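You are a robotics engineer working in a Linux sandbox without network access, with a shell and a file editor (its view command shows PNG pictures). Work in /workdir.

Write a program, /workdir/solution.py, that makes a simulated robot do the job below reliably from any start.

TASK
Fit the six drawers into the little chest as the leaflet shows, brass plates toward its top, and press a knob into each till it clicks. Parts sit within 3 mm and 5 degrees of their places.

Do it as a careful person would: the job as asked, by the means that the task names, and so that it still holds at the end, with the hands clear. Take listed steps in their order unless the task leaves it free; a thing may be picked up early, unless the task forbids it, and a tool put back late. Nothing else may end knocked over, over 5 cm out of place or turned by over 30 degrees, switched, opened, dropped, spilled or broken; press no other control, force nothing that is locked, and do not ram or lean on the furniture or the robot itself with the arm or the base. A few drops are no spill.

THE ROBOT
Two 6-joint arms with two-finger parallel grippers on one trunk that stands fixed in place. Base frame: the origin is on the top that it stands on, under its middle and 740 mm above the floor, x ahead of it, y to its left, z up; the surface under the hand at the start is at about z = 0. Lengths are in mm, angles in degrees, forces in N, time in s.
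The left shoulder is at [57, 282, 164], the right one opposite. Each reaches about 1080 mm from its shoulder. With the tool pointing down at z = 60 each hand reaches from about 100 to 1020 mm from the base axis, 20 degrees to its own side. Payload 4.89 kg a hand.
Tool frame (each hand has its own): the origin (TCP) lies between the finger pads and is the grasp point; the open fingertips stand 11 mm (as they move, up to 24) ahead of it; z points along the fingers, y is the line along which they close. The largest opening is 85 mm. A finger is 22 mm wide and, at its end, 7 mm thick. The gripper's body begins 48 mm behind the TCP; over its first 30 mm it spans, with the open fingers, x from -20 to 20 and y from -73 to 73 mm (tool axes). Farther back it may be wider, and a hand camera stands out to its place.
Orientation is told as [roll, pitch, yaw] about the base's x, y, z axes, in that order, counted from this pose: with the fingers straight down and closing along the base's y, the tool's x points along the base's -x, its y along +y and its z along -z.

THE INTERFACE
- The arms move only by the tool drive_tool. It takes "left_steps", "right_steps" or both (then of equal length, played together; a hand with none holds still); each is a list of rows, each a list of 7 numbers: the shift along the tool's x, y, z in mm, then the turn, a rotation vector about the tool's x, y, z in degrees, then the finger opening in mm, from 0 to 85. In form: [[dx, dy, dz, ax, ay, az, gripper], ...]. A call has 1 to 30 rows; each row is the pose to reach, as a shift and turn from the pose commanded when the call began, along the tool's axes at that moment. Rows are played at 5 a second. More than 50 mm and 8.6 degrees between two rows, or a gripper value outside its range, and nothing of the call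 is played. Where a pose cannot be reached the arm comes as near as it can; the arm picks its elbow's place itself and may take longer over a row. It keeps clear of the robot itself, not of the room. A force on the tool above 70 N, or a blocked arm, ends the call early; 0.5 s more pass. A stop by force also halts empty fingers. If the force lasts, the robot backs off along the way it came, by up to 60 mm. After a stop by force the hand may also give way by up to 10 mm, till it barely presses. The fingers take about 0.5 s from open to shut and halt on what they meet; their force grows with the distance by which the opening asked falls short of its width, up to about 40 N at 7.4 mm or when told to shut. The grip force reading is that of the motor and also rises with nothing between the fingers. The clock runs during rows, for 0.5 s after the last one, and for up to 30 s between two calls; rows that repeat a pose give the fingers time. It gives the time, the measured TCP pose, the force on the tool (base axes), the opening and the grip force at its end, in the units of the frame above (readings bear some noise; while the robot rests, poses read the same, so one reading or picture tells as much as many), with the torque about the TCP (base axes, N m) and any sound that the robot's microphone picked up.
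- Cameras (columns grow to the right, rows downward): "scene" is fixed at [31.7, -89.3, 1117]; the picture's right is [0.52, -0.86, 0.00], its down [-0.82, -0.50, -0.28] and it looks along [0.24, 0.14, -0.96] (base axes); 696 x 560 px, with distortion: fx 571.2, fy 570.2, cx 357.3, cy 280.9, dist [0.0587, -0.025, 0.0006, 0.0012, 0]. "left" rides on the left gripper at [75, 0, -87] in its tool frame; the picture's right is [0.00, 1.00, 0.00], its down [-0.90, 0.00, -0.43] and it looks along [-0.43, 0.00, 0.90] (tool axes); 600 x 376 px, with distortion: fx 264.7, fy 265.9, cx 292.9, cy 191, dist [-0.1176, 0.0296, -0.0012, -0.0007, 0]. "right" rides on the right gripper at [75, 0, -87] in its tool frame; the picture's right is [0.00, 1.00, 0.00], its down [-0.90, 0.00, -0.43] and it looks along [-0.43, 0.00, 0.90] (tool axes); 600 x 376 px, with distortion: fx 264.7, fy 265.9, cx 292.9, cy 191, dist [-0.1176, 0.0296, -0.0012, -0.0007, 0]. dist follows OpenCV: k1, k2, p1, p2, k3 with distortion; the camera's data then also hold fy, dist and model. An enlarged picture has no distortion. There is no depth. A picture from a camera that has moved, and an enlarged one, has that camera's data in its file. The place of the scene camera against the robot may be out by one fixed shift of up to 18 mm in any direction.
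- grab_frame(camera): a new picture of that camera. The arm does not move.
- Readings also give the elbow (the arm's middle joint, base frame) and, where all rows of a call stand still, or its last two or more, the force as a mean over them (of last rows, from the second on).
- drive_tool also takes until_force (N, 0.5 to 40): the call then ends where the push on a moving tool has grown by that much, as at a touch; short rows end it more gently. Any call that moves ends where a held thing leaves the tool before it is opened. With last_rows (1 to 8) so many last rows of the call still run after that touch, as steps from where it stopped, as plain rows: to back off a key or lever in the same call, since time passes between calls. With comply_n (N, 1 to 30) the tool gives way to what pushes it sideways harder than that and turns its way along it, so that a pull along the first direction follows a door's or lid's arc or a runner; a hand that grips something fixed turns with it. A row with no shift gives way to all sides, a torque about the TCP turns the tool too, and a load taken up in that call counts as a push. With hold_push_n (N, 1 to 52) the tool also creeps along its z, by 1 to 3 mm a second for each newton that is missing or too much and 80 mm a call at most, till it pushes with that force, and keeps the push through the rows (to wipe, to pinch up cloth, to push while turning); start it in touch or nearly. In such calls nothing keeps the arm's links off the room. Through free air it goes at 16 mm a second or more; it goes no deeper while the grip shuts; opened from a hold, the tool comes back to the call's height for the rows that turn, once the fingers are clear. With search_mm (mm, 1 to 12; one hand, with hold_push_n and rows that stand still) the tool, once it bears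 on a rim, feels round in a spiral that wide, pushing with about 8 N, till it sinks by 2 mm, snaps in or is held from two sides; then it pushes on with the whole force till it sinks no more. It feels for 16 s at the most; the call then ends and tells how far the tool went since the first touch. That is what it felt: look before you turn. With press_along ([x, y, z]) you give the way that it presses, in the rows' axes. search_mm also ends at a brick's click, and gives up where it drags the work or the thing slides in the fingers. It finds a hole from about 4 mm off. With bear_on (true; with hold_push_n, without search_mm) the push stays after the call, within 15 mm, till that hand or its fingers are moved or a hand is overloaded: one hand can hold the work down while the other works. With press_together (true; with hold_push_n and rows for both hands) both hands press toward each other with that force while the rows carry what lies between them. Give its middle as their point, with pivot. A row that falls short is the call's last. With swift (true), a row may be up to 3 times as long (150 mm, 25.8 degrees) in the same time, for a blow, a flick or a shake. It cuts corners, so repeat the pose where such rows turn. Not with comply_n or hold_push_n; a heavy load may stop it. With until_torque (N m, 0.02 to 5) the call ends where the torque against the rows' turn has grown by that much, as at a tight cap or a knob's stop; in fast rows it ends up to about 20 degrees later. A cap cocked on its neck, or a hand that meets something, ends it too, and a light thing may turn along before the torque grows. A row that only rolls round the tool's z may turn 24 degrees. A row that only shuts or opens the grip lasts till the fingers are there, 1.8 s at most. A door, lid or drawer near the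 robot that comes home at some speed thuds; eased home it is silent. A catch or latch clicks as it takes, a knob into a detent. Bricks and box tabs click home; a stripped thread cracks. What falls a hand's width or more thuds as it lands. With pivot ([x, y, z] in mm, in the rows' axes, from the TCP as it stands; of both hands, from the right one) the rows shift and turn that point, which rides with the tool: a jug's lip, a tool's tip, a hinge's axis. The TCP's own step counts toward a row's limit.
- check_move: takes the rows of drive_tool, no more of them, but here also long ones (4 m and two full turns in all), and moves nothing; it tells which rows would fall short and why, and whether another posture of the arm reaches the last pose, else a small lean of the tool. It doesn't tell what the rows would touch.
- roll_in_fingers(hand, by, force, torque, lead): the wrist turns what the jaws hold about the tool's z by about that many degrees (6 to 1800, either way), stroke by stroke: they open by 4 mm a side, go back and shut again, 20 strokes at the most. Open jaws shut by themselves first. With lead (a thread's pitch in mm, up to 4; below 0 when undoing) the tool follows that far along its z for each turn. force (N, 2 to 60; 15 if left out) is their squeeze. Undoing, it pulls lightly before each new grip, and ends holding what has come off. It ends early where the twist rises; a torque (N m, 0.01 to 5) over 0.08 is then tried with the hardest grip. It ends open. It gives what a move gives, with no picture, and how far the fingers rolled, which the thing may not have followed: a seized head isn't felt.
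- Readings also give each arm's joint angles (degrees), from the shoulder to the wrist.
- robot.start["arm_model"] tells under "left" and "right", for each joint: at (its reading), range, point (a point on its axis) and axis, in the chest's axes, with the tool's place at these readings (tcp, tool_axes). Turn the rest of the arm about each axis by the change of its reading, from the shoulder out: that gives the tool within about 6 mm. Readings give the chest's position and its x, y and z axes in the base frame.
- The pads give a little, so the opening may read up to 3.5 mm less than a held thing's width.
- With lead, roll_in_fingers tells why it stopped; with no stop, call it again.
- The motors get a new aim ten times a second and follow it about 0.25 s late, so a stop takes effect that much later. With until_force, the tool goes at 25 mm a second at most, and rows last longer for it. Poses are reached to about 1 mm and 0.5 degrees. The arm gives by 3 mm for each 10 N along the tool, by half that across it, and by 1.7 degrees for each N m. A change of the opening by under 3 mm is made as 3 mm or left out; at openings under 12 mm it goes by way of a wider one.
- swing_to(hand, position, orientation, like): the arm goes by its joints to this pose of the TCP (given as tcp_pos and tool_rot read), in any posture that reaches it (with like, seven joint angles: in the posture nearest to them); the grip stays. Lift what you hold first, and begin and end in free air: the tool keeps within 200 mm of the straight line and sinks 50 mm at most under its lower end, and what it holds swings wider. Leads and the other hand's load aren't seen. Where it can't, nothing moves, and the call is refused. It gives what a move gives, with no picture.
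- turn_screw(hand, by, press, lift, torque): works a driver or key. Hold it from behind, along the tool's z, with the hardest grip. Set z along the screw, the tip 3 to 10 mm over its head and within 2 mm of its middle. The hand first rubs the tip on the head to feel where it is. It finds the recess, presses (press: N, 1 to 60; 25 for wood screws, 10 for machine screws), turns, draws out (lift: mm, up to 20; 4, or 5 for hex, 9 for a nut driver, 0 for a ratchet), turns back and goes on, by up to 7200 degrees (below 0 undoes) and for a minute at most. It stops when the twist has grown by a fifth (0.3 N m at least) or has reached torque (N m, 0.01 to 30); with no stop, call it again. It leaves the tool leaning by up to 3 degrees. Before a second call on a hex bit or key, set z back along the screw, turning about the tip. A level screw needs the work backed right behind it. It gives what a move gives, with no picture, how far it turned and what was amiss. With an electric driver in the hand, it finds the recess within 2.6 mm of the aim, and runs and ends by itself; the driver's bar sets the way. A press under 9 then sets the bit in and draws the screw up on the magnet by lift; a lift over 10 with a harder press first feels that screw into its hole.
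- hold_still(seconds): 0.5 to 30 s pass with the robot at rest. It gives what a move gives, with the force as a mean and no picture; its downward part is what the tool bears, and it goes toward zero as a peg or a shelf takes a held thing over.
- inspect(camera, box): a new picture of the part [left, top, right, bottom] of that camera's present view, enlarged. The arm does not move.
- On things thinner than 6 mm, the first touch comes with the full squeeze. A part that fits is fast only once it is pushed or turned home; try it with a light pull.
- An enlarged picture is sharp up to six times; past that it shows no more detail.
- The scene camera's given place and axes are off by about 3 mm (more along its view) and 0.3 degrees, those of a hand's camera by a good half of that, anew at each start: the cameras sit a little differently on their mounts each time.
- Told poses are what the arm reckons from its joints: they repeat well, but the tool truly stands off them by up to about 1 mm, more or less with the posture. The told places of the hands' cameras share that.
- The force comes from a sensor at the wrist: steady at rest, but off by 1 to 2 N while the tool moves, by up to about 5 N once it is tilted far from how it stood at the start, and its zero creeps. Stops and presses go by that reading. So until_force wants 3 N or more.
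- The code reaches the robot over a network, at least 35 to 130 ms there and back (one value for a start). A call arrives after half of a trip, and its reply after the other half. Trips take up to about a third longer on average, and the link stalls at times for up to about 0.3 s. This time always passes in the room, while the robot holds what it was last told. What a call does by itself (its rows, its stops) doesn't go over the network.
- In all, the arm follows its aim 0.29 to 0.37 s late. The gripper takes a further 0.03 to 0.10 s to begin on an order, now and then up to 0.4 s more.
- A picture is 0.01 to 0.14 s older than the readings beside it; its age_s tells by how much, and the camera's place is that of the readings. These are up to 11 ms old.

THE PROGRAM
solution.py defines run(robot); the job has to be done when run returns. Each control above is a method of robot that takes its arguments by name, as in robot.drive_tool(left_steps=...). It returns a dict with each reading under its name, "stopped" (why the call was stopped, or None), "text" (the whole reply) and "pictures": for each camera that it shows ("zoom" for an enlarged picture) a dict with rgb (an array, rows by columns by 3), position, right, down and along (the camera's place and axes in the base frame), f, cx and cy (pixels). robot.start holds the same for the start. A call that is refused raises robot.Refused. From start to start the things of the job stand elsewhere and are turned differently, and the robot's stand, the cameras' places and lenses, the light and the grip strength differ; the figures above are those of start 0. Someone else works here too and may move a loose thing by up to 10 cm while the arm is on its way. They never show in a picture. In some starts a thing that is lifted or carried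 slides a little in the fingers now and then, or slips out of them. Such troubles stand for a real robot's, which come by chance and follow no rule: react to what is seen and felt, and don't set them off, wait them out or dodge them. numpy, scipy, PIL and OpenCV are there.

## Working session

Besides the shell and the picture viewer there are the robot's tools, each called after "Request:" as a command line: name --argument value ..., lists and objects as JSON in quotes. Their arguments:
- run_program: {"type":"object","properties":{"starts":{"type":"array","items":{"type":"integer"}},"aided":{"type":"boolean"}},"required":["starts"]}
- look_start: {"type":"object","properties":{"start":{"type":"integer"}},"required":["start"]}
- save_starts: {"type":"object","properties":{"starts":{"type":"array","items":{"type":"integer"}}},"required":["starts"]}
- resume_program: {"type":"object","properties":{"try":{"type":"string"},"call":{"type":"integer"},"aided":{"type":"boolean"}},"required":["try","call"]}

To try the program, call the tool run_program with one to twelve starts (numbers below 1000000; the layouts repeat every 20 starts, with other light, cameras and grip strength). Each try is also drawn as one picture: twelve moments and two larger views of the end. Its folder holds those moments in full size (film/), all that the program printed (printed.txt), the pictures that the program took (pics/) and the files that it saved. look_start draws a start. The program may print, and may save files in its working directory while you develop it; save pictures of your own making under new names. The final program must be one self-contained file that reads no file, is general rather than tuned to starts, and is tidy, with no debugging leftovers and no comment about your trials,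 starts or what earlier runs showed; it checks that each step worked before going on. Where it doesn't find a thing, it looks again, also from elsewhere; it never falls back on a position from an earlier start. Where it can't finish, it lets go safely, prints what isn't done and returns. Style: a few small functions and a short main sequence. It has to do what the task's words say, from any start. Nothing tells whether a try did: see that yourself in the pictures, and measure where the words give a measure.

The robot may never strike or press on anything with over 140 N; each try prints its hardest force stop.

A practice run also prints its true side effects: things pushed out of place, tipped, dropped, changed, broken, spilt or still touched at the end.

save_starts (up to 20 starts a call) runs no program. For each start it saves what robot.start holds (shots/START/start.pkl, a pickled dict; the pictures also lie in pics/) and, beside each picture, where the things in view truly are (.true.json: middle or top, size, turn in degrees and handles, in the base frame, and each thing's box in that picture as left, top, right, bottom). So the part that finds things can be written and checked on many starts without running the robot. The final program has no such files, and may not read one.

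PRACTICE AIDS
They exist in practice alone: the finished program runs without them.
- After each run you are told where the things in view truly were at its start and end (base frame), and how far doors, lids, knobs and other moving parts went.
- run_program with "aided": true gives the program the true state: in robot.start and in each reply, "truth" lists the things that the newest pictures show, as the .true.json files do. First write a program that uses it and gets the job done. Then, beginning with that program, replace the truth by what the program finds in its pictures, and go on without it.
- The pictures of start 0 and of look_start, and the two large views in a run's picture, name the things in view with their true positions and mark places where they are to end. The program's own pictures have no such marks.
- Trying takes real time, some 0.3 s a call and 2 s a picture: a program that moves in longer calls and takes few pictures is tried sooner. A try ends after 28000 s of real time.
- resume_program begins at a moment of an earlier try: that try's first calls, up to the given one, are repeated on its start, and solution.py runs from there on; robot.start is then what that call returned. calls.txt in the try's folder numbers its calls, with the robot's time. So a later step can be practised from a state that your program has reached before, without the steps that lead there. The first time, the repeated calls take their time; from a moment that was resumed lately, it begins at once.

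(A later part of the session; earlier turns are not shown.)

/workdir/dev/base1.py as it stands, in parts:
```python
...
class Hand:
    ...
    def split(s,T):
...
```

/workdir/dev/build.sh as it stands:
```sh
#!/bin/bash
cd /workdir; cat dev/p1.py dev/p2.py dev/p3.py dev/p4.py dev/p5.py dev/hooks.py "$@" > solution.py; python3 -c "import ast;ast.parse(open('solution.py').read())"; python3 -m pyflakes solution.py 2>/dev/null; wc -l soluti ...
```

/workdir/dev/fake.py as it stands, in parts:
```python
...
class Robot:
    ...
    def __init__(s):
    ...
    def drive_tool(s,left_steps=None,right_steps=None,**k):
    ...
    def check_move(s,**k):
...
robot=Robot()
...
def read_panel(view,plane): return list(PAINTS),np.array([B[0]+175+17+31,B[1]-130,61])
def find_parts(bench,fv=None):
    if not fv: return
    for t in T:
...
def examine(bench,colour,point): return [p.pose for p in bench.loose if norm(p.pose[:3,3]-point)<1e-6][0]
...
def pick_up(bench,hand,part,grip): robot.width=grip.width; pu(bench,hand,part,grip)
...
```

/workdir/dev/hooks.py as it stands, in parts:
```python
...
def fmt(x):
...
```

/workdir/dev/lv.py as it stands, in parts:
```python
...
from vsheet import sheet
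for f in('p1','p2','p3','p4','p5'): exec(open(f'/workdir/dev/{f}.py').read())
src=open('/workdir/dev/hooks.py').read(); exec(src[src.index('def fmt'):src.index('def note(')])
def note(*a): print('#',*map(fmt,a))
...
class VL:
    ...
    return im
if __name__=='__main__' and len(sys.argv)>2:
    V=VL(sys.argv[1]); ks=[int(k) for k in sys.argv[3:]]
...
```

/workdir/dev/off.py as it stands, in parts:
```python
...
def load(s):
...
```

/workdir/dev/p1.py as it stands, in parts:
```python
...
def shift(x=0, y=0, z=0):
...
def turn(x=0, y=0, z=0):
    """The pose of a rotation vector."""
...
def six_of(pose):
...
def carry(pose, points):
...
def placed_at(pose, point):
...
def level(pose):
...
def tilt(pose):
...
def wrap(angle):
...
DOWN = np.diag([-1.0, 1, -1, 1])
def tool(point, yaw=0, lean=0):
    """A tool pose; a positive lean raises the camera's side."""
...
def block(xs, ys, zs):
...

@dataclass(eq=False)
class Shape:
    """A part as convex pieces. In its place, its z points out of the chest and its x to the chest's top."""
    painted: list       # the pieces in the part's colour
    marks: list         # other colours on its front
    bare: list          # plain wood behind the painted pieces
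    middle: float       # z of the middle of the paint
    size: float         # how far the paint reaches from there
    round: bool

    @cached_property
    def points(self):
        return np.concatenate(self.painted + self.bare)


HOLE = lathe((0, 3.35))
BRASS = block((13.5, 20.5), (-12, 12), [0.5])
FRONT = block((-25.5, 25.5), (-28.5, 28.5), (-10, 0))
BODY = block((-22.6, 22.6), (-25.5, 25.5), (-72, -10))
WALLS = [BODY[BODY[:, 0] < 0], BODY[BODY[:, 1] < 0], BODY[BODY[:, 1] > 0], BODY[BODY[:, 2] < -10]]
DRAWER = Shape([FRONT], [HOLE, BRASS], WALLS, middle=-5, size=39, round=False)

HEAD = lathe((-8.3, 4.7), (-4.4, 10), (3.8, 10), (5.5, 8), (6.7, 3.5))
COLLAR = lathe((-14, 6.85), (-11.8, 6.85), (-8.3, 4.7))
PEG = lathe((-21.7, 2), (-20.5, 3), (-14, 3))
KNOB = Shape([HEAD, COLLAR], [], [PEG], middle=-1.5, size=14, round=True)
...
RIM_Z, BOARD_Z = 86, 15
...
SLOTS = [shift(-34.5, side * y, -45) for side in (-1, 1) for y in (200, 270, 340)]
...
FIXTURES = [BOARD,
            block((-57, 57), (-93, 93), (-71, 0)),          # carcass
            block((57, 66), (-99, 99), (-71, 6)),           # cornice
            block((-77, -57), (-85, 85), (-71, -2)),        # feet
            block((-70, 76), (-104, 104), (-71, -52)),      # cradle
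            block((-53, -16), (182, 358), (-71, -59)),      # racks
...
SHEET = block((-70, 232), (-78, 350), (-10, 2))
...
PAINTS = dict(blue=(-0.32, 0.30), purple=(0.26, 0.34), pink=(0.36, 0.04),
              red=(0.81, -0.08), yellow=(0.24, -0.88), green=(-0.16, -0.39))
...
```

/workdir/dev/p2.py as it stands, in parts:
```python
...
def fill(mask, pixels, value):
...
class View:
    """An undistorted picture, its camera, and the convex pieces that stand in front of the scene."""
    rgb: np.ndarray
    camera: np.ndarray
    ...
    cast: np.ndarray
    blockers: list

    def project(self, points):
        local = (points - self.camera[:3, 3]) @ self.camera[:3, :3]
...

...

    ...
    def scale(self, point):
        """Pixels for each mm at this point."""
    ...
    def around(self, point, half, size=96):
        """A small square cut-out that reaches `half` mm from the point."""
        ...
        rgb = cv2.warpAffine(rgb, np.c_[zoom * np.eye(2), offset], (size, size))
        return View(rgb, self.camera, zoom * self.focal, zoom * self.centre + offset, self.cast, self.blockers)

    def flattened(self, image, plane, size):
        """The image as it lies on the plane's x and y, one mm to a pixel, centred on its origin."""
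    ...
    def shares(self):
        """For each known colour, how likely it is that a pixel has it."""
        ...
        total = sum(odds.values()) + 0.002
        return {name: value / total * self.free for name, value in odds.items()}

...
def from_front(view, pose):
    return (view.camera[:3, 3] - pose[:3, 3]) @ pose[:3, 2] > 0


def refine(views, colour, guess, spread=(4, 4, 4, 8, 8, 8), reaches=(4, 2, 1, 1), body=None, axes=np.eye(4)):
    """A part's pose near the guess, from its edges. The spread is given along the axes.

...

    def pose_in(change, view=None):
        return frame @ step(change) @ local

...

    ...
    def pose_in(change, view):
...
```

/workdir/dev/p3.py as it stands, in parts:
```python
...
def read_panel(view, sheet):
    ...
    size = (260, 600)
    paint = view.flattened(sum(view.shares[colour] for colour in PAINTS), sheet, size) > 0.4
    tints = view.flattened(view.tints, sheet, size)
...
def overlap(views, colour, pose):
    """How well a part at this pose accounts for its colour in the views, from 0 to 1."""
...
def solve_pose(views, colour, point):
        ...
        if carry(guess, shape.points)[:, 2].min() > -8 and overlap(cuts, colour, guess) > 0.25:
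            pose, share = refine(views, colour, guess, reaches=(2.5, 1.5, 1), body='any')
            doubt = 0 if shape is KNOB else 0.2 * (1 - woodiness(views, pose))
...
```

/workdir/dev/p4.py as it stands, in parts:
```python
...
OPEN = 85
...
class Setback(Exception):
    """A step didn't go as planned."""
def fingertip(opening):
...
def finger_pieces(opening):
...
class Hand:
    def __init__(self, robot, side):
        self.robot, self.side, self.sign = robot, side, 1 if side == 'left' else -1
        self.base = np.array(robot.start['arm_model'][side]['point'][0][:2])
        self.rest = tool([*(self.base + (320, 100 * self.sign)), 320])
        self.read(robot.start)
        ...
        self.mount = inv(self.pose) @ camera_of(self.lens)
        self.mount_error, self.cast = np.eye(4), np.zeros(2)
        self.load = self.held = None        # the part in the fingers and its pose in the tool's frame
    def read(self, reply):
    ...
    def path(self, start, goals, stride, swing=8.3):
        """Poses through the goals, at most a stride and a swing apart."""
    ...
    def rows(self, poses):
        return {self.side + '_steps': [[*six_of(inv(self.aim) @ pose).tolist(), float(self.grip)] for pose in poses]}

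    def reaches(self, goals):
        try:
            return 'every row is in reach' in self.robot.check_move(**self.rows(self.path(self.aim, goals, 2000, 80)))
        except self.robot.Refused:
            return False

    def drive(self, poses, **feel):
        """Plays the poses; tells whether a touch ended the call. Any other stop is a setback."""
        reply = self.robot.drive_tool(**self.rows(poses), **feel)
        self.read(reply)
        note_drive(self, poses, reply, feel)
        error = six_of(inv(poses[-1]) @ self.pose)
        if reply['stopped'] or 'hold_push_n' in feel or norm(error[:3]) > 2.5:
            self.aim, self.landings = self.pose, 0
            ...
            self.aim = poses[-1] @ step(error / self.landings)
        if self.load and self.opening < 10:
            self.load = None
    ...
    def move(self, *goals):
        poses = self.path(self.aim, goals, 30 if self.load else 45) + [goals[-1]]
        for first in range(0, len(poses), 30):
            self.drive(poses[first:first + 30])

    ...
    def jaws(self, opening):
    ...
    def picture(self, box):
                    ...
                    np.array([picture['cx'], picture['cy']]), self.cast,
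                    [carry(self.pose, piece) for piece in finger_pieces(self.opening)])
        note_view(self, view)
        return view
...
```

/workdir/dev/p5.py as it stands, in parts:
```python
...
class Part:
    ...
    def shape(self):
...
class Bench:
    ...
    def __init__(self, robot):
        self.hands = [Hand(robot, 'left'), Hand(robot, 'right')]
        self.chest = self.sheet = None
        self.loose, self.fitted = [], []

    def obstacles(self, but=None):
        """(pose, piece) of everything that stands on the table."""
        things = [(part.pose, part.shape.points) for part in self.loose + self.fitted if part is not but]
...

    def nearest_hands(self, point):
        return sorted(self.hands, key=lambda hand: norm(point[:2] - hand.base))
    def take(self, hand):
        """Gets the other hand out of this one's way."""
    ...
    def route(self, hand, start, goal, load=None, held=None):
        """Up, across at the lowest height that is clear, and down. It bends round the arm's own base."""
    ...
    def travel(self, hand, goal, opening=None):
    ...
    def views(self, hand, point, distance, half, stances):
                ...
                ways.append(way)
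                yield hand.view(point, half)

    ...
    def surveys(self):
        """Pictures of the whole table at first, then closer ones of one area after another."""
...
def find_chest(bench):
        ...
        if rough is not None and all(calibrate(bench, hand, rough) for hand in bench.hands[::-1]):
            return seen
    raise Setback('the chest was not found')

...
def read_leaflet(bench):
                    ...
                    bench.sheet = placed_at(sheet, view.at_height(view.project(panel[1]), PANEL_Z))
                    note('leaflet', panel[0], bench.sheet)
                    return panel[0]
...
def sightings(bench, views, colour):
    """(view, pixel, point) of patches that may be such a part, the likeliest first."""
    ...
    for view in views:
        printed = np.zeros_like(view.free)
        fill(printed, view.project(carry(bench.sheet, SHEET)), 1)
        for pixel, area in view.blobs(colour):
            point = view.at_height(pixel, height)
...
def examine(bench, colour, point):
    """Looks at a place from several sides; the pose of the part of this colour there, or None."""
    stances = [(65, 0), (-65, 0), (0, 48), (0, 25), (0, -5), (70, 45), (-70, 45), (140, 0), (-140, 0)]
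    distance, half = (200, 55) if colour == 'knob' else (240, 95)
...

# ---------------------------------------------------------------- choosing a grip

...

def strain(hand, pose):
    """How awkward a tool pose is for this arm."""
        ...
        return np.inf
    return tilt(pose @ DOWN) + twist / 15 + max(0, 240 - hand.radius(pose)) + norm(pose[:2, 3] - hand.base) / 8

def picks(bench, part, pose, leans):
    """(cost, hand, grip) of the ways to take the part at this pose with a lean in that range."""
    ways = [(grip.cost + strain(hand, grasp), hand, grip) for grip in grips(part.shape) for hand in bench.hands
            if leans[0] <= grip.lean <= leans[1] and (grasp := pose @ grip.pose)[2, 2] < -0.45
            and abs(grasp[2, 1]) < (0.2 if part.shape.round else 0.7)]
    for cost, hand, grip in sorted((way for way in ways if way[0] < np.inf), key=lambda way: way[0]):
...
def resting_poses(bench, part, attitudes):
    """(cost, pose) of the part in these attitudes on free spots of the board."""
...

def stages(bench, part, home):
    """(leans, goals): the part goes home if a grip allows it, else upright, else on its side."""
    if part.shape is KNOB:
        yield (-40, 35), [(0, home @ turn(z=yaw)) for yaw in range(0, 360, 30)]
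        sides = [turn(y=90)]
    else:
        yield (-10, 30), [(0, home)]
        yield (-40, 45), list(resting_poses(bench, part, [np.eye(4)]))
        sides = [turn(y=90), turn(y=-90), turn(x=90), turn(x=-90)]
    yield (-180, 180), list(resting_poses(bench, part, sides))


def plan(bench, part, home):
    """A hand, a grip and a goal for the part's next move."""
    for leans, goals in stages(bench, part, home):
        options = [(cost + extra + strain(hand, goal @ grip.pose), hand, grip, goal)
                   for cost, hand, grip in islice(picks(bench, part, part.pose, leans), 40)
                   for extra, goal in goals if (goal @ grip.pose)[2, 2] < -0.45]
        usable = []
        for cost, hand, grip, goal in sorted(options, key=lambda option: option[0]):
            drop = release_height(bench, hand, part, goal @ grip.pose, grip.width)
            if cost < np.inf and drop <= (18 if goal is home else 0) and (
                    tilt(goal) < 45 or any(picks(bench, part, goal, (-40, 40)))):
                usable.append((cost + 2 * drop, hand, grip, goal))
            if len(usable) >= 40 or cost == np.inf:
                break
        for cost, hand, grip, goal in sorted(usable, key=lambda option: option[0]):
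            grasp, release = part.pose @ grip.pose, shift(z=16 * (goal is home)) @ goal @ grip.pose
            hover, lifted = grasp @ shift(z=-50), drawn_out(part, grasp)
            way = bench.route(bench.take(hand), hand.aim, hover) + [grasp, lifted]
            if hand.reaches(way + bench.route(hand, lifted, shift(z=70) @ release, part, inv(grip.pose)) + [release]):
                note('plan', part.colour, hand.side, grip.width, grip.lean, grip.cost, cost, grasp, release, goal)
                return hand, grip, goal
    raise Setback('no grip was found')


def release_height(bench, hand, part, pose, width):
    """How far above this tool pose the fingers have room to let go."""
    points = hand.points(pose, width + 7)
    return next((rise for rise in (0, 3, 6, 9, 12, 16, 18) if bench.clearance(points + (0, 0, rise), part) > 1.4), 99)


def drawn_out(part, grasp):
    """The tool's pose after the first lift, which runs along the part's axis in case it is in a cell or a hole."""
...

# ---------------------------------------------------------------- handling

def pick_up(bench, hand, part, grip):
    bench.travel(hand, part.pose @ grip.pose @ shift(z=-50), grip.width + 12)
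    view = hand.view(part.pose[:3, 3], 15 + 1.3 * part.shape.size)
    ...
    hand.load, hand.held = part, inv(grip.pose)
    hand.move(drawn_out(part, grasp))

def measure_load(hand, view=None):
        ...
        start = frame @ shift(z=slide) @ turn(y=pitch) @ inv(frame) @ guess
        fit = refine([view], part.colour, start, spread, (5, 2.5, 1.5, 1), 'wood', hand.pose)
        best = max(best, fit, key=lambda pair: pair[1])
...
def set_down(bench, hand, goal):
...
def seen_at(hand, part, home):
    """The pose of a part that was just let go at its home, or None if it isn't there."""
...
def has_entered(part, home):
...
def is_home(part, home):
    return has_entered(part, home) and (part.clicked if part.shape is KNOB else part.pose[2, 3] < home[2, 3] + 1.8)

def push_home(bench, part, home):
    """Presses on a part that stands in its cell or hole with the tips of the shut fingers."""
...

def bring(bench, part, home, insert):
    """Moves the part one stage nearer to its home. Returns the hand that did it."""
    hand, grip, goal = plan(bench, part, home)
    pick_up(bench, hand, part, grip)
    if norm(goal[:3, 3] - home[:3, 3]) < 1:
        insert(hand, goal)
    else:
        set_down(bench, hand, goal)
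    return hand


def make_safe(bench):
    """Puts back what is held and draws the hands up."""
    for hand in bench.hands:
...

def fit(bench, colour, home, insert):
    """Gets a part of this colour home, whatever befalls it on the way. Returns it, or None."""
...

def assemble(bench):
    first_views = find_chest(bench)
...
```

```bash
cd /workdir && cat > /tmp/t.py <<'EOF'
exec(open('/workdir/dev/lv.py').read().replace('__main__','x'))
import re,glob
for run in ('100','108'):
    V=VL('010_start'+run); L=[l for l in open(f'/workdir/runs/010_start{run}/log.txt') if l.startswith('# load') and 'knob' not in l]
    for l in L[:15]:
        k=int(l.split()[-1][1:]); v=V[k]; col=l.split()[2]; T=v.p['tool']; g=T@v.p['held']
        a,sa=refine([v],col,g,(3,1,3,1,3,1),(5,2.5,1.5,1),None,T)
        b,sb=refine([v],col,a,(3,1,3,1,3,1),(2,1,1),'wood',T)
        c,sc=refine([v],col,a,(3,1,3,1,3,1),(2,1,1),'any',T)
        tip=lambda P:carry(inv(g)@P,(0,0,-72))[:2]
        print(k,col,'front',fmt(six_of(inv(g)@a)),'%.2f'%sa,'tip',fmt(tip(a)),'| wood',fmt(tip(b)),'%.2f'%sb,'| any',fmt(tip(c)),'%.2f'%sc)
EOF
python3 /tmp/t.py
```

```text
25 purple front [0.01 0.39 -0.09 0.22 -0.12 0.07] 0.88 tip [0.16 0.66] | wood [0.10 0.70] 0.68 | any [0.19 0.49] 0.91
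30 purple front [-0.66 0.45 -0.19 -0.09 0.37 -0.04] 0.97 tip [-1.1 0.34] | wood [-0.73 0.38] 0.97 | any [-0.73 0.38] 0.97
31 purple front [0.06 -0.02 0.12 -0.31 -0.36 -0.00] 0.97 tip [0.50 -0.41] | wood [0.05 -0.29] 0.97 | any [0.05 -0.29] 0.97
35 blue front [0.26 0.13 -0.48 -0.21 0.44 0.02] 0.97 tip [-0.29 -0.14] | wood [0.17 -0.18] 0.93 | any [0.18 -0.19] 0.97
36 blue front [-0.00 0.13 0.63 -0.10 0.20 0.02] 0.97 tip [-0.26 0.01] | wood [-0.01 -0.09] 0.94 | any [0.01 -0.13] 0.97
40 pink front [-0.11 0.08 -0.19 -0.22 -0.03 -0.09] 0.97 tip [-0.06 -0.19] | wood [0.07 -0.13] 0.75 | any [0.25 -0.01] 0.97
41 pink front [0.03 0.21 -0.19 0.18 0.12 -0.05] 0.97 tip [-0.13 0.44] | wood [0.15 0.29] 0.95 | any [0.13 0.32] 0.97
45 yellow front [-0.64 0.51 0.28 -0.04 0.25 -0.10] 0.97 tip [-0.95 0.46] | wood [-0.98 0.44] 0.74 | any [-0.66 0.36] 0.97
46 yellow front [1.7 0.23 -2.3 -0.09 -3.0 -0.06] 0.97 tip [5.4 0.12] | wood [6.2 0.04] 0.97 | any [6.2 0.04] 0.98
50 red front [-0.27 -0.83 0.41 -0.73 -0.22 0.25] 0.97 tip [0.01 -1.7] | wood [0.01 -1.5] 0.77 | any [-0.06 -1.1] 0.97
51 red front [0.11 -0.15 -0.02 0.05 0.09 -0.08] 0.97 tip [-0.01 -0.09] | wood [0.11 0.12] 0.97 | any [0.11 0.12] 0.98
55 green front [0.71 -0.30 -0.15 0.13 0.21 0.20] 0.97 tip [0.44 -0.14] | wood [0.48 -0.07] 0.74 | any [0.64 0.02] 0.97
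56 green front [-0.12 -0.14 0.37 0.15 0.27 -0.01] 0.97 tip [-0.45 0.05] | wood [-0.41 0.05] 0.94 | any [-0.42 0.04] 0.98
25 purple front [0.34 0.83 0.00 -0.20 0.21 -0.13] 0.97 tip [0.07 0.58] | wood [0.17 0.73] 0.97 | any [0.17 0.73] 0.97
26 purple front [-0.35 -0.02 0.12 -0.06 0.07 0.09] 0.97 tip [-0.43 -0.09] | wood [-0.35 -0.10] 0.95 | any [-0.26 -0.09] 0.97
45 blue front [-0.12 0.09 0.45 -0.58 0.12 -0.01] 0.97 tip [-0.28 -0.65] | wood [-0.47 -0.29] 0.84 | any [-0.25 -0.09] 0.98
46 blue front [0.22 -0.14 0.15 -0.06 -0.01 -0.02] 0.97 tip [0.23 -0.22] | wood [0.38 0.06] 0.97 | any [0.38 0.06] 0.97
50 pink front [-0.16 0.84 0.25 -0.15 0.41 -0.05] 0.97 tip [-0.67 0.66] | wood [-0.87 0.73] 0.93 | any [-0.84 0.75] 0.97
51 pink front [0.27 0.41 0.03 0.11 0.01 0.01] 0.97 tip [0.26 0.55] | wood [0.08 0.35] 0.96 | any [0.22 0.35] 0.97
55 yellow front [-1.5 0.88 0.15 0.03 -0.05 0.04] 0.96 tip [-1.4 0.92] | wood [-1.4 0.92] 0.73 | any [-1.3 0.94] 0.96
56 yellow front [1.9 -0.09 -2.8 -0.10 -3.2 0.05] 0.96 tip [5.9 -0.22] | wood [6.4 -0.23] 0.97 | any [6.4 -0.23] 0.97
77 red front [-1.1 -0.07 -0.08 -0.37 0.06 -0.08] 0.87 tip [-1.1 -0.54] | wood [-1.2 -0.60] 0.67 | any [-0.91 -0.55] 0.90
82 red front [-0.55 -0.70 -1.4 -0.30 -0.04 0.02] 0.94 tip [-0.49 -1.1] | wood [1.2 -1.2] 0.62 | any [-1.7 -1.2] 0.80
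87 red front [-0.31 -0.32 -0.81 0.22 -0.91 -0.48] 0.92 tip [0.83 -0.05] | wood [1.0 -0.09] 0.59 | any [0.74 0.40] 0.82
92 red front [-0.65 -0.61 -0.78 0.05 -0.33 -0.25] 0.91 tip [-0.24 -0.55] | wood [0.42 -0.61] 0.64 | any [-1.2 -0.50] 0.78
97 red front [-0.39 -0.62 -0.18 0.05 -0.38 -0.29] 0.94 tip [0.08 -0.56] | wood [0.85 -0.60] 0.65 | any [-0.57 -0.42] 0.80
102 red front [-0.50 -0.73 -0.26 0.10 -0.17 -0.30] 0.95 tip [-0.28 -0.61] | wood [0.54 -0.67] 0.67 | any [-1.3 -0.62] 0.80
107 red front [-0.43 -0.41 -0.38 0.27 -0.44 -0.39] 0.95 tip [0.12 -0.08] | wood [0.72 0.05] 0.62 | any [-0.34 0.35] 0.81
```

```bash
cd /workdir && cat > /tmp/ed.py <<'EOF'
def sub(f, a, b):
    s = open(f'/workdir/dev/{f}.py').read()
    assert s.count(a) == 1, (f, s.count(a), a)
    open(f'/workdir/dev/{f}.py', 'w').write(s.replace(a, b))
def between(f, a, b, new):
    s = open(f'/workdir/dev/{f}.py').read()
    i = s.index(a); j = s.index(b, i) if b else len(s)
    open(f'/workdir/dev/{f}.py', 'w').write(s[:i] + new + s[j:])
EOF
cp /tmp/ed.py dev/ed.py; cat > /tmp/e1.py <<'EOF'
exec(open('/workdir/dev/ed.py').read())
# ---- glare
sub('p2', '''    """An undistorted picture, its camera, and the convex pieces that stand in front of the scene."""''',
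 '''    """An undistorted picture and its camera."""''')
sub('p2', '''    blockers: list

''', '''    blockers: list      # convex pieces that stand in front of the scene
    whites: list = ()   # convex pieces that are known to be white

''')
sub('p2', '''        return View(rgb, self.camera, zoom * self.focal, zoom * self.centre + offset, self.cast, self.blockers)''',
'''        return replace(self, rgb=rgb, focal=zoom * self.focal, centre=zoom * self.centre + offset)''')
between('p2', '''    @cached_property
    def free(self):''', '''    @cached_property
    def shade''', '''    def covered(self, pieces):
        """1 where these convex pieces are."""
        mask = np.zeros(self.rgb.shape[:2], np.float32)
        for piece in pieces:
            hull = cv2.convexHull(np.rint(np.clip(self.project(piece), -9999, 9999) * 16).astype(np.int32))
            cv2.fillConvexPoly(mask, hull, 1, cv2.LINE_8, 4)
        return mask

    @cached_property
    def free(self):
        """1 where the scene is seen."""
        return self.rgb.any(axis=2) * (1 - self.covered(self.blockers))

    @cached_property
    def glare(self):
        return np.clip((self.rgb.min(axis=2) - 215) / 20, 0, 1)

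''')
sub('p2', '''            hull = cv2.convexHull(np.rint(np.clip(self.project(piece), -9999, 9999) * 16).astype(np.int32))
            cv2.fillConvexPoly(mask, hull, 1, cv2.LINE_8, 4)
''', '''            fill(mask, self.project(piece), 1)
''')
sub('p2', '''        return {name: value / total * self.free for name, value in odds.items()}''',
'''        shares = {name: value / total * self.free for name, value in odds.items()}
        washed_out = self.glare * self.free * (1 - self.covered(self.whites))      # befalls the palest paint
        return dict(shares, pink=np.maximum(shares['pink'], washed_out))''')
between('p2', 'def refine(views', '    def pose_in(change, view=None)', '''def refine(views, colour, guess, spread=(4, 4, 4, 8, 8, 8), reaches=(4, 2, 1, 1), body=False, axes=np.eye(4)):
    """A part's pose near the guess, from its edges. The spread is given along the axes."""
    def features(view, pose):
        if colour == 'knob':
            return [(piece, view.shade / 2 + view.shares[colour]) for piece in (HEAD, COLLAR)]
        paint = view.shares[colour] + (view.glare / 2 if colour == 'pink' else 0)
        return [(HOLE, view.shade), (BRASS, None)] * from_front(view, pose) + [(FRONT, paint)] + [(BODY, None)] * body

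''')
sub('p2', "    return (view.camera[:3, 3] - pose[:3, 3]) @ pose[:3, 2] > 0", "    return bool((view.camera[:3, 3] - pose[:3, 3]) @ pose[:3, 2] > 0)")
sub('p3', "body='any'", "body=True")
sub('p3', "    paint = view.flattened(sum(view.shares[colour] for colour in PAINTS), sheet, size) > 0.4",
          "    view = replace(view, whites=[carry(sheet, block((-300, 200), (-400, 400), [0]))])\n    paint = view.flattened(sum(view.shares[colour] for colour in PAINTS), sheet, size) > 0.4")
# ---- hand
sub('p4', "(320, 100 * self.sign)), 320])", "(280, 170 * self.sign)), 320])")
sub('p4', '''        return {self.side + '_steps': [[*six_of(inv(self.aim) @ pose).tolist(), float(self.grip)] for pose in poses]}
''', '''        rows = [six_of(inv(self.aim) @ pose) for pose in poses]
        for before, row in pairwise(rows):
            if norm(row[3:] - before[3:]) > 180:        # the turn goes on beyond half a turn
                row[3:] *= 1 - 360 / norm(row[3:])
        return {self.side + '_steps': [[*row.tolist(), float(self.grip)] for row in rows]}
''')
sub('p4', '''        try:
            return 'every row is in reach' in self.robot.check_move(**self.rows(self.path(self.aim, goals, 2000, 80)))
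''', '''        try:
            return 'every row is in reach' in self.robot.check_move(**self.rows(self.path(self.aim, goals, 2000, 50)))
''')
sub('p4', '''        reply = self.robot.drive_tool(**self.rows(poses), **feel)
''', '''        try:
            reply = self.robot.drive_tool(**self.rows(poses), **feel)
        except self.robot.Refused as refusal:
            raise Setback(refusal) from None
''')
sub('p4', "        if self.load and self.opening < 10:", "        if self.load and (self.opening < 10 or 'left the tool' in self.report):")
sub('p4', '''        for first in range(0, len(poses), 30):
            self.drive(poses[first:first + 30])''', '''        for first in range(0, len(poses), 21):
            self.drive(poses[first:first + 21])''')
# ---- bench
sub('p5', '''        self.loose, self.fitted = [], []
''', '''        self.loose, self.fitted = [], []
        self.setbacks = 0       # with the present part
        self.chance = np.random.default_rng(0)
''')
sub('p5', '''    def nearest_hands(''', '''    def with_whites(self, view):
        pale = [(self.chest, piece) for piece in FIXTURES[1:]] + [(self.sheet, SHEET)]
        return replace(view, whites=[carry(pose, piece) for pose, piece in pale if pose is not None])

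    def nearest_hands(''')
sub('p5', "                yield hand.view(point, half)", "                yield self.with_whites(hand.view(point, half))")
sub('p4', "[carry(self.pose, piece) for piece in finger_pieces(self.opening)])\n        note_view", "[carry(self.pose, piece) for piece in finger_pieces(self.opening)], self.whites)\n        note_view")
sub('p4', "        self.mount_error, self.cast = np.eye(4), np.zeros(2)", "        self.mount_error, self.cast, self.whites = np.eye(4), np.zeros(2), whites")
sub('p4', "    def __init__(self, robot, side):", "    def __init__(self, robot, side, whites):")
between('p5', "    def with_whites(", "    def nearest_hands(", "")
sub('p5', "                yield self.with_whites(hand.view(point, half))", "                yield hand.view(point, half)")
sub('p5', "        self.hands = [Hand(robot, 'left'), Hand(robot, 'right')]\n", "        self.whites = []        # pieces of the chest and the leaflet, for all views\n        self.hands = [Hand(robot, side, self.whites) for side in ('left', 'right')]\n")
sub('p5', "            return seen\n", "            bench.whites += [carry(bench.chest, piece) for piece in FIXTURES[1:]]\n            return [replace(view) for view in seen]\n")
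sub('p5', "                    note('leaflet'", "                    bench.whites.append(carry(bench.sheet, SHEET))\n                    note('leaflet'")
sub('p5', '''        printed = np.zeros_like(view.free)
        fill(printed, view.project(carry(bench.sheet, SHEET)), 1)
''', '''        printed = view.covered([carry(bench.sheet, SHEET)])
''')
sub('p5', "(70, 45), (-70, 45), (140, 0), (-140, 0)]", "(70, 45), (-70, 45), (140, 0), (-140, 0), (0, 70)]")
between('p5', "def find_parts(", "# ---------------------------------------------------------------- choosing a grip", '''def new_parts(bench, views, colour, ruled_out):
    """The parts of this colour that these views show and that aren't known yet."""
    looks = 0
    for view, pixel, point in sightings(bench, views, colour):
        def shows(place, within):
            return norm(view.project(place) - pixel) < within * view.scale(place)

        known = [part.pose[:3, 3] for part in bench.loose + bench.fitted if part.colour == colour]
        if not bench.lacks(colour) or looks > 2 or any(shows(place, 15) for place in known + ruled_out):
            continue
        slots = [bench.chest @ slot for slot in SLOTS if colour == 'knob']
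        pose = next((slot for slot in slots if shows(slot[:3, 3], 8)), None)
        if pose is None:
            pose, looks = examine(bench, colour, point), looks + 1
        if pose is None or any(norm(pose[:3, 3] - place) < 12 for place in known):
            ruled_out.append(point)
        else:
            yield Part(colour, pose)


def find_parts(bench, first_views=()):
    """Learns afresh where the loose parts are. Tells whether all were found."""
    former, bench.loose = [part for part in bench.loose if part.shape is DRAWER], []
    ruled_out = {colour: [] for colour in [*PAINTS, 'knob']}
    for views in chain([first_views] if first_views else [], bench.surveys()):
        for part in former:
            cuts = [view.around(part.pose[:3, 3], 1.4 * DRAWER.size) for view in views]
            if bench.lacks(part.colour) and any(overlap([cut], part.colour, part.pose) > 0.8 for cut in cuts):
                bench.loose.append(part)
        for colour, places in ruled_out.items():
            for part in new_parts(bench, views, colour, places):
                bench.loose.append(part)
        note('found', [part.colour for part in bench.loose])
        if not any(map(bench.lacks, ruled_out)):
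            return True
    return False


''')
sub('p5', "    def nearest_hands(", '''    def lacks(self, colour):
        return sum(part.colour == colour for part in self.loose + self.fitted) < (6 if colour == 'knob' else 1)

    def nearest_hands(''')
between('p5', "@dataclass(eq=False)\nclass Grip", "def strain(", '''@dataclass(eq=False)
class Grip:
    pose: np.ndarray    # of the tool, in the part's frame
    width: float
    lean: float         # against the part's axis
    cost: float


@cache
def grips(shape):
    # where on the part, how far the fingertips go beyond, offset toward the camera, widths by yaw, leans, cost
    front, head = {0: 57, 90: 51, 180: 57, 270: 51}, dict.fromkeys(range(0, 360, 30), 20)
    kinds = ([(shift(z=-5), 9, 0, front, range(-110, 111, 5), 0),
              (shift(z=-5), 3.5, 0, front, range(-30, 31, 5), 40),
              (shift(z=-58), 8, 0, {0: 51, 180: 51}, range(90, 271, 5), 40),
              (shift(z=-36) @ turn(x=90), 0, 0, {0: 72, 180: 72}, range(0, 360, 10), 60)] if shape is DRAWER else
             [(shift(), 7.5, 0, head, range(0, 360, 5), 0),
              (shift(), 5, 4, head, range(0, 360, 5), 10),
              (shift(z=-7.5) @ turn(x=90), 4, 0, {0: 28, 180: 28}, range(0, 360, 10), 60)])
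    return [Grip(pose, width, np.copysign(round(tilt(pose @ DOWN)), wrap(lean)), cost)
            for place, depth, offset, widths, leans, cost in kinds for yaw, width in widths.items() for lean in leans
            for pose in [place @ tool((0, 0, 0), yaw, lean) @ shift(offset, 0, depth - fingertip(width))]]


''')
sub('p5', "    return tilt(pose @ DOWN) + twist / 15", "    return tilt(pose @ DOWN) * (1 + tilt(pose @ DOWN) / 90) + twist / 15")
sub('p5', "< (0.2 if part.shape.round else 0.7)]", "< (0.4 if part.shape.round else 0.7)]")
sub('p5', "    ways = [(grip.cost + strain(hand, grasp), hand, grip) for grip in grips(part.shape) for hand in bench.hands\n",
          "    whim = 25 * max(0, bench.setbacks - 1)      # so that a way that fails isn't tried over and over\n    ways = [(grip.cost + strain(hand, grasp) + bench.chance.uniform(0, whim), hand, grip)\n            for grip in grips(part.shape) for hand in bench.hands\n")
between('p5', "def stages(", "def release_height(", '''def stages(bench, part, home):
    """(leans, goals, drop) of the steps that lead home, the last one first: home, upright, on its side."""
    if part.shape is KNOB:
        return [((-40, 35), [(0, home @ turn(z=yaw)) for yaw in range(0, 360, 30)], 0),
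                ((-180, 180), list(resting_poses(bench, part, [turn(y=90)])), 0)]
    return [((-10, 30), [(0, home)], 18),
            ((-60, 60), list(resting_poses(bench, part, [np.eye(4)])), 0),
            ((-180, 180), list(resting_poses(bench, part, [turn(y=90), turn(y=-90), turn(x=90), turn(x=-90)])), 0)]


def can_carry(bench, hand, part, pose, grip, goal=None):
    """Whether the arm can pick the part up from this pose, and put it at the goal if there is one."""
    grasp, lifted = pose @ grip.pose, drawn_out(part, pose) @ pose @ grip.pose
    way = bench.route(bench.take(hand), hand.aim, grasp @ shift(z=-50)) + [grasp, lifted]
    if goal is not None:
        way += bench.route(hand, lifted, shift(z=80) @ goal @ grip.pose, part, inv(grip.pose)) + [goal @ grip.pose]
    return hand.reaches(way)


def moves(bench, part, pose, steps):
    """The (hand, grip, goal) that take the part from this pose as near to the first of the steps as can be."""
    for number, (leans, goals, drop) in enumerate(steps):
        options = sorted(((cost + extra + strain(hand, goal @ grip.pose), hand, grip, index)
                          for cost, hand, grip in islice(picks(bench, part, pose, leans), 40)
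                          for index, (extra, goal) in enumerate(goals) if (goal @ grip.pose)[2, 2] < -0.45),
                         key=lambda option: option[0])
        can_pick = cache(lambda hand, grip: can_carry(bench, hand, part, pose, grip))
        leads_on = cache(lambda index: number == 0 or any(moves(bench, part, goals[index][1], steps[:number])))
        likely = ((hand, grip, goals[index][1]) for cost, hand, grip, index in options if cost < np.inf
                  and release_height(bench, hand, part, goals[index][1] @ grip.pose, grip.width) <= drop
                  and can_pick(hand, grip) and leads_on(index))
        for hand, grip, goal in islice(likely, 40):
            if can_carry(bench, hand, part, pose, grip, goal):
                yield hand, grip, goal


def plan(bench, part, home):
    """The next move as (part, hand, grip, goal): of this part, or else of one that is in its way."""
    for move in moves(bench, part, part.pose, stages(bench, part, home)):
        return part, *move
    for other in sorted(bench.loose, key=lambda other: norm(other.pose[:3, 3] - part.pose[:3, 3])):
        if other is not part and norm(other.pose[:3, 3] - part.pose[:3, 3]) < 140:
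            for move in moves(bench, other, other.pose, stages(bench, other, home)[1:]):
                return other, *move
    raise Setback('no grip was found')


''')
between('p5', "def drawn_out(", "# ---------------------------------------------------------------- handling", '''def drawn_out(part, pose):
    """The first lift from this pose, which runs along the part's axis in case it is in a cell or a hole."""
    way = pose[:3, 2] if tilt(pose) < 45 else np.array([0, 0, 1])
    return shift(*way * (15 if part.shape is KNOB else 65))


''')
sub('p5', "    hand.move(drawn_out(part, grasp))", "    hand.move(drawn_out(part, part.pose) @ grasp)")
sub('p5', "bench.travel(hand, part.pose @ grip.pose @ shift(z=-50), grip.width + 12)", "bench.travel(hand, part.pose @ grip.pose @ shift(z=-50), min(OPEN, grip.width + 12))")
sub('p5', "(5, 2.5, 1.5, 1), 'wood', hand.pose)", "(5, 2.5, 1.5, 1), True, hand.pose)")
sub('p5', "home[2, 3] + 1.8)", "home[2, 3] + 2.6)")
between('p5', "def bring(", "def make_safe(", '''def bring(bench, part, home, insert):
    """Makes one move that gets the part nearer to its home. Returns the hand that did it."""
    part, hand, grip, goal = plan(bench, part, home)
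    note('plan', part.colour, hand.side, grip.width, grip.lean, grip.cost, part.pose @ grip.pose, goal @ grip.pose, goal)
    pick_up(bench, hand, part, grip)
    if norm(goal[:3, 3] - home[:3, 3]) < 1:
        insert(hand, goal)
    else:
        set_down(bench, hand, goal)
    return hand


''')
between('p5', "def fit(bench", "def assemble(", '''def advance(bench, part, home, insert):
    """Takes one step with the part and looks at what has become of it."""
    hand = push_home(bench, part, home) if has_entered(part, home) else bring(bench, part, home, insert)
    pose = seen_at(hand, part, home) if has_entered(part, home) else None
    pose = examine(bench, part.colour, part.pose[:3, 3]) if pose is None else pose
    if pose is None:
        raise Setback('a part is not where it was let go')
    part.pose = pose


def fit(bench, colour, home, insert):
    """Gets a part of this colour home, whatever befalls it on the way. Returns it, or None."""
    bench.setbacks = 0
    for _ in range(14):
        parts = [part for part in bench.loose if part.colour == colour]
        part = min(parts, default=None,
                   key=lambda part: (not has_entered(part, home), part.pose[2, 3] < RIM_Z, part.pose[1, 3]))
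        try:
            if part is None:
                raise Setback('a part is missing')
            advance(bench, part, home, insert)
            if is_home(part, home):
                part.pose = level(placed_at(part.pose, [*part.pose[:2, 3], home[2, 3]]))
                bench.loose.remove(part)
                bench.fitted.append(part)
                return part
        except Setback as setback:
            note('SETBACK', colour, setback)
            bench.setbacks += 1
            make_safe(bench)
            bench.loose = [other for other in bench.loose if other is not part]
            with suppress(Setback):
                if bench.setbacks > 6 or not find_parts(bench) and part is None:
                    break
    return None


''')
EOF
python3 /tmp/e1.py && dev/build.sh && sed -i 's/def find_parts(bench,fv=None)/def find_parts(bench,fv=None)/' dev/fake.py && time python3 dev/fake.py 0; grep -h '^# plan' /tmp/fk/log.txt | cut -c1-170 | head -9; time python3 dev/fake.py 0 180 >/dev/null; grep -h '^# plan purple' /tmp/fk/log.txt | cut -c1-190
```

```text
1334 solution.py
[('red', '<[413.0 -174.0 87.0 0.00 0.00 158.0]>'), ('yellow', '<[306.0 323.0 87.0 -0.00 -0.00 -116.0]>'), ('green', '<[344.0 -323.0 87.0 0.00 0.00 38.0]>'), ('blue', '<[370.0 62.0 87.0 -0.00 -0.00 -93.0]>'), ('purple', '<[284.9 603.8 24.0] tilt 90 to 132 xz -1.00>'), ('pink', '<[382.0 -11.0 87.0 -0.00 -0.00 -173.0]>')]
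cpu 10 views 73
367.8999999999999 240 73
# plan blue left 57 0.00 0 <[370.0 62.0 92.5] yaw -93 tilt 0> <[222.8 75.0 101.5] yaw 0 tilt 0> <[222.8 75.0 96.0 0.00 0.00 0.00]> v22
# plan purple left 57 -35.0 0 <[282.5 606.4 30.0] yaw -228 tilt 55>v <[388.4 433.1 90.6] yaw 60 tilt 35>v <[391.4 438.3 87.0 0.00 0.00 60.0]> v27
# plan purple left 57 0.00 0 <[391.4 438.3 91.5] yaw 60 tilt 0> <[222.8 134.5 101.5] yaw 0 tilt 0> <[222.8 134.5 96.0 0.00 0.00 0.00]> v29
# plan pink left 57 0.00 0 <[382.0 -11.0 92.5] yaw 7 tilt 0> <[222.8 15.5 101.5] yaw -180 tilt 0> <[222.8 15.5 96.0 0.00 0.00 0.00]> v34
# plan red right 57 0.00 0 <[413.0 -174.0 92.5] yaw -22 tilt 0> <[276.2 75.0 101.5] yaw -180 tilt 0> <[276.2 75.0 96.0 0.00 0.00 0.00]> v39
# plan yellow left 51 0.00 0 <[306.0 323.0 93.6] yaw -26 tilt 0> <[276.2 134.5 102.6] yaw 90 tilt 0> <[276.2 134.5 96.0 0.00 0.00 0.00]> v44
# plan green right 57 0.00 0 <[344.0 -323.0 92.5] yaw 38 tilt 0> <[276.2 15.5 101.5] yaw 0 tilt 0> <[276.2 15.5 96.0 0.00 0.00 0.00]> v49
# plan knob right 20 5.0 0 <[216.2 -264.3 57.3] yaw 30 tilt 5>v <[223.5 16.7 126.3] yaw 60 tilt 5>v <[222.8 15.5 110.0 0.00 0.00 30.0]> v54
# plan knob right 20 0.00 0 <[215.0 -195.0 57.4] yaw 30 tilt 0> <[276.2 15.5 126.4] yaw 60 tilt 0> <[276.2 15.5 110.0 0.00 0.00 30.0]> v57
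# plan purple left 51 135.0 40 <[315.0 570.4 54.9] yaw -228 tilt 45>v <[373.1 463.4 49.4] yaw -240 tilt 45>v <[406.6 405.4 40.5] tilt 90 to -60 xz 1.00> v27
# plan purple left 57 -35.0 0 <[408.4 402.3 45.5] yaw -60 tilt 55>v <[411.0 400.1 90.6] yaw 30 tilt 35>v <[416.2 403.1 87.0 -0.00 -0.00 -150.0]> v29
# plan purple left 57 0.00 0 <[416.2 403.1 91.5] yaw 30 tilt 0> <[222.8 134.5 101.5] yaw -180 tilt 0> <[222.8 134.5 96.0 0.00 0.00 0.00]> v31
real	0m10.182s
user	0m10.137s
sys	0m0.160s

real	0m11.733s
user	0m11.756s
sys	0m0.152s
```

```bash
cd /workdir && cat > /tmp/e2.py <<'EOF'
exec(open('/workdir/dev/ed.py').read())
sub('p5', "if bench.setbacks > 6 or not find_parts(bench) and part is None:", "if not find_parts(bench) and part is None or bench.setbacks > 6:")
sub('p5', "    pose = seen_at(hand, part, home) if has_entered(part, home) else None\n", "    if part.clicked:\n        part.pose = home\n        return\n    pose = seen_at(hand, part, home) if has_entered(part, home) else None\n")
EOF
python3 /tmp/e2.py; cat > dev/drop.py <<'EOF'


# ---- development only: lets each part fall once on its way, to practise the recovery
import zlib
DROPS = dict(rng=None, done=set())
real_look_past_load = look_past_load


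def look_past_load(bench, hand, goal, rise, back, target, half):
    if DROPS['rng'] is None:
        DROPS['rng'] = np.random.default_rng(zlib.crc32(hand.lens['rgb'].tobytes()))
    rng = DROPS['rng']
    if len(bench.fitted) not in DROPS['done']:
        DROPS['done'].add(len(bench.fitted))
        if rng.random() < DROP_RATE[hand.load.shape is KNOB]:
            above = shift(z=rise) @ goal @ inv(hand.held)
            way = bench.route(hand, hand.aim, shift(*-back * level(above)[:3, 0]) @ above, hand.load, hand.held)
            poses = hand.path(hand.aim, way, 30)
            k = rng.integers(1, len(poses) + 1)
            first = max(0, k - 12)
            for i in range(0, first, 20):
                hand.drive(poses[i:min(first, i + 20)])
            part = (poses + poses[-1:] * 4)[first:k + 4]
            rows = hand.rows(part)
            for row in rows[hand.side + '_steps'][max(0, k - first - 1):]:
                row[6] = min(85., hand.opening + 10)
            hand.load = None
            hand.read(hand.robot.drive_tool(**rows))
            hand.aim = hand.pose
            note('DROPPED at', poses[k - 1], hand.report[-40:] if 'heard' in hand.report else '')
            hand.jaws(0)
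            raise Setback('dropped')
    return real_look_past_load(bench, hand, goal, rise, back, target, half)
EOF
echo "DROP_RATE = (0.7, 0.7)" > /tmp/rate.py; sed -i "s/\]\[:8\])/ and 'dropped' not in l][:6])/; s/l\[2:70\]/l[2:60]/" dev/hooks.py; tail -3 dev/hooks.py; dev/build.sh dev/drop.py /tmp/rate.py
```

```text
        pickle.dump(VIEWS, open('views.pkl', 'wb'))
        lines = open('log.txt').read().split('\n')
        print('cpu %.0f' % (time.process_time() - t0), 'views', len(VIEWS), *[l[2:60] + ';' for l in lines if l.startswith(('# SETBACK', '# RIM', '# PUSHED')) and 'dropped' not in l][:6])
1371 solution.py
```

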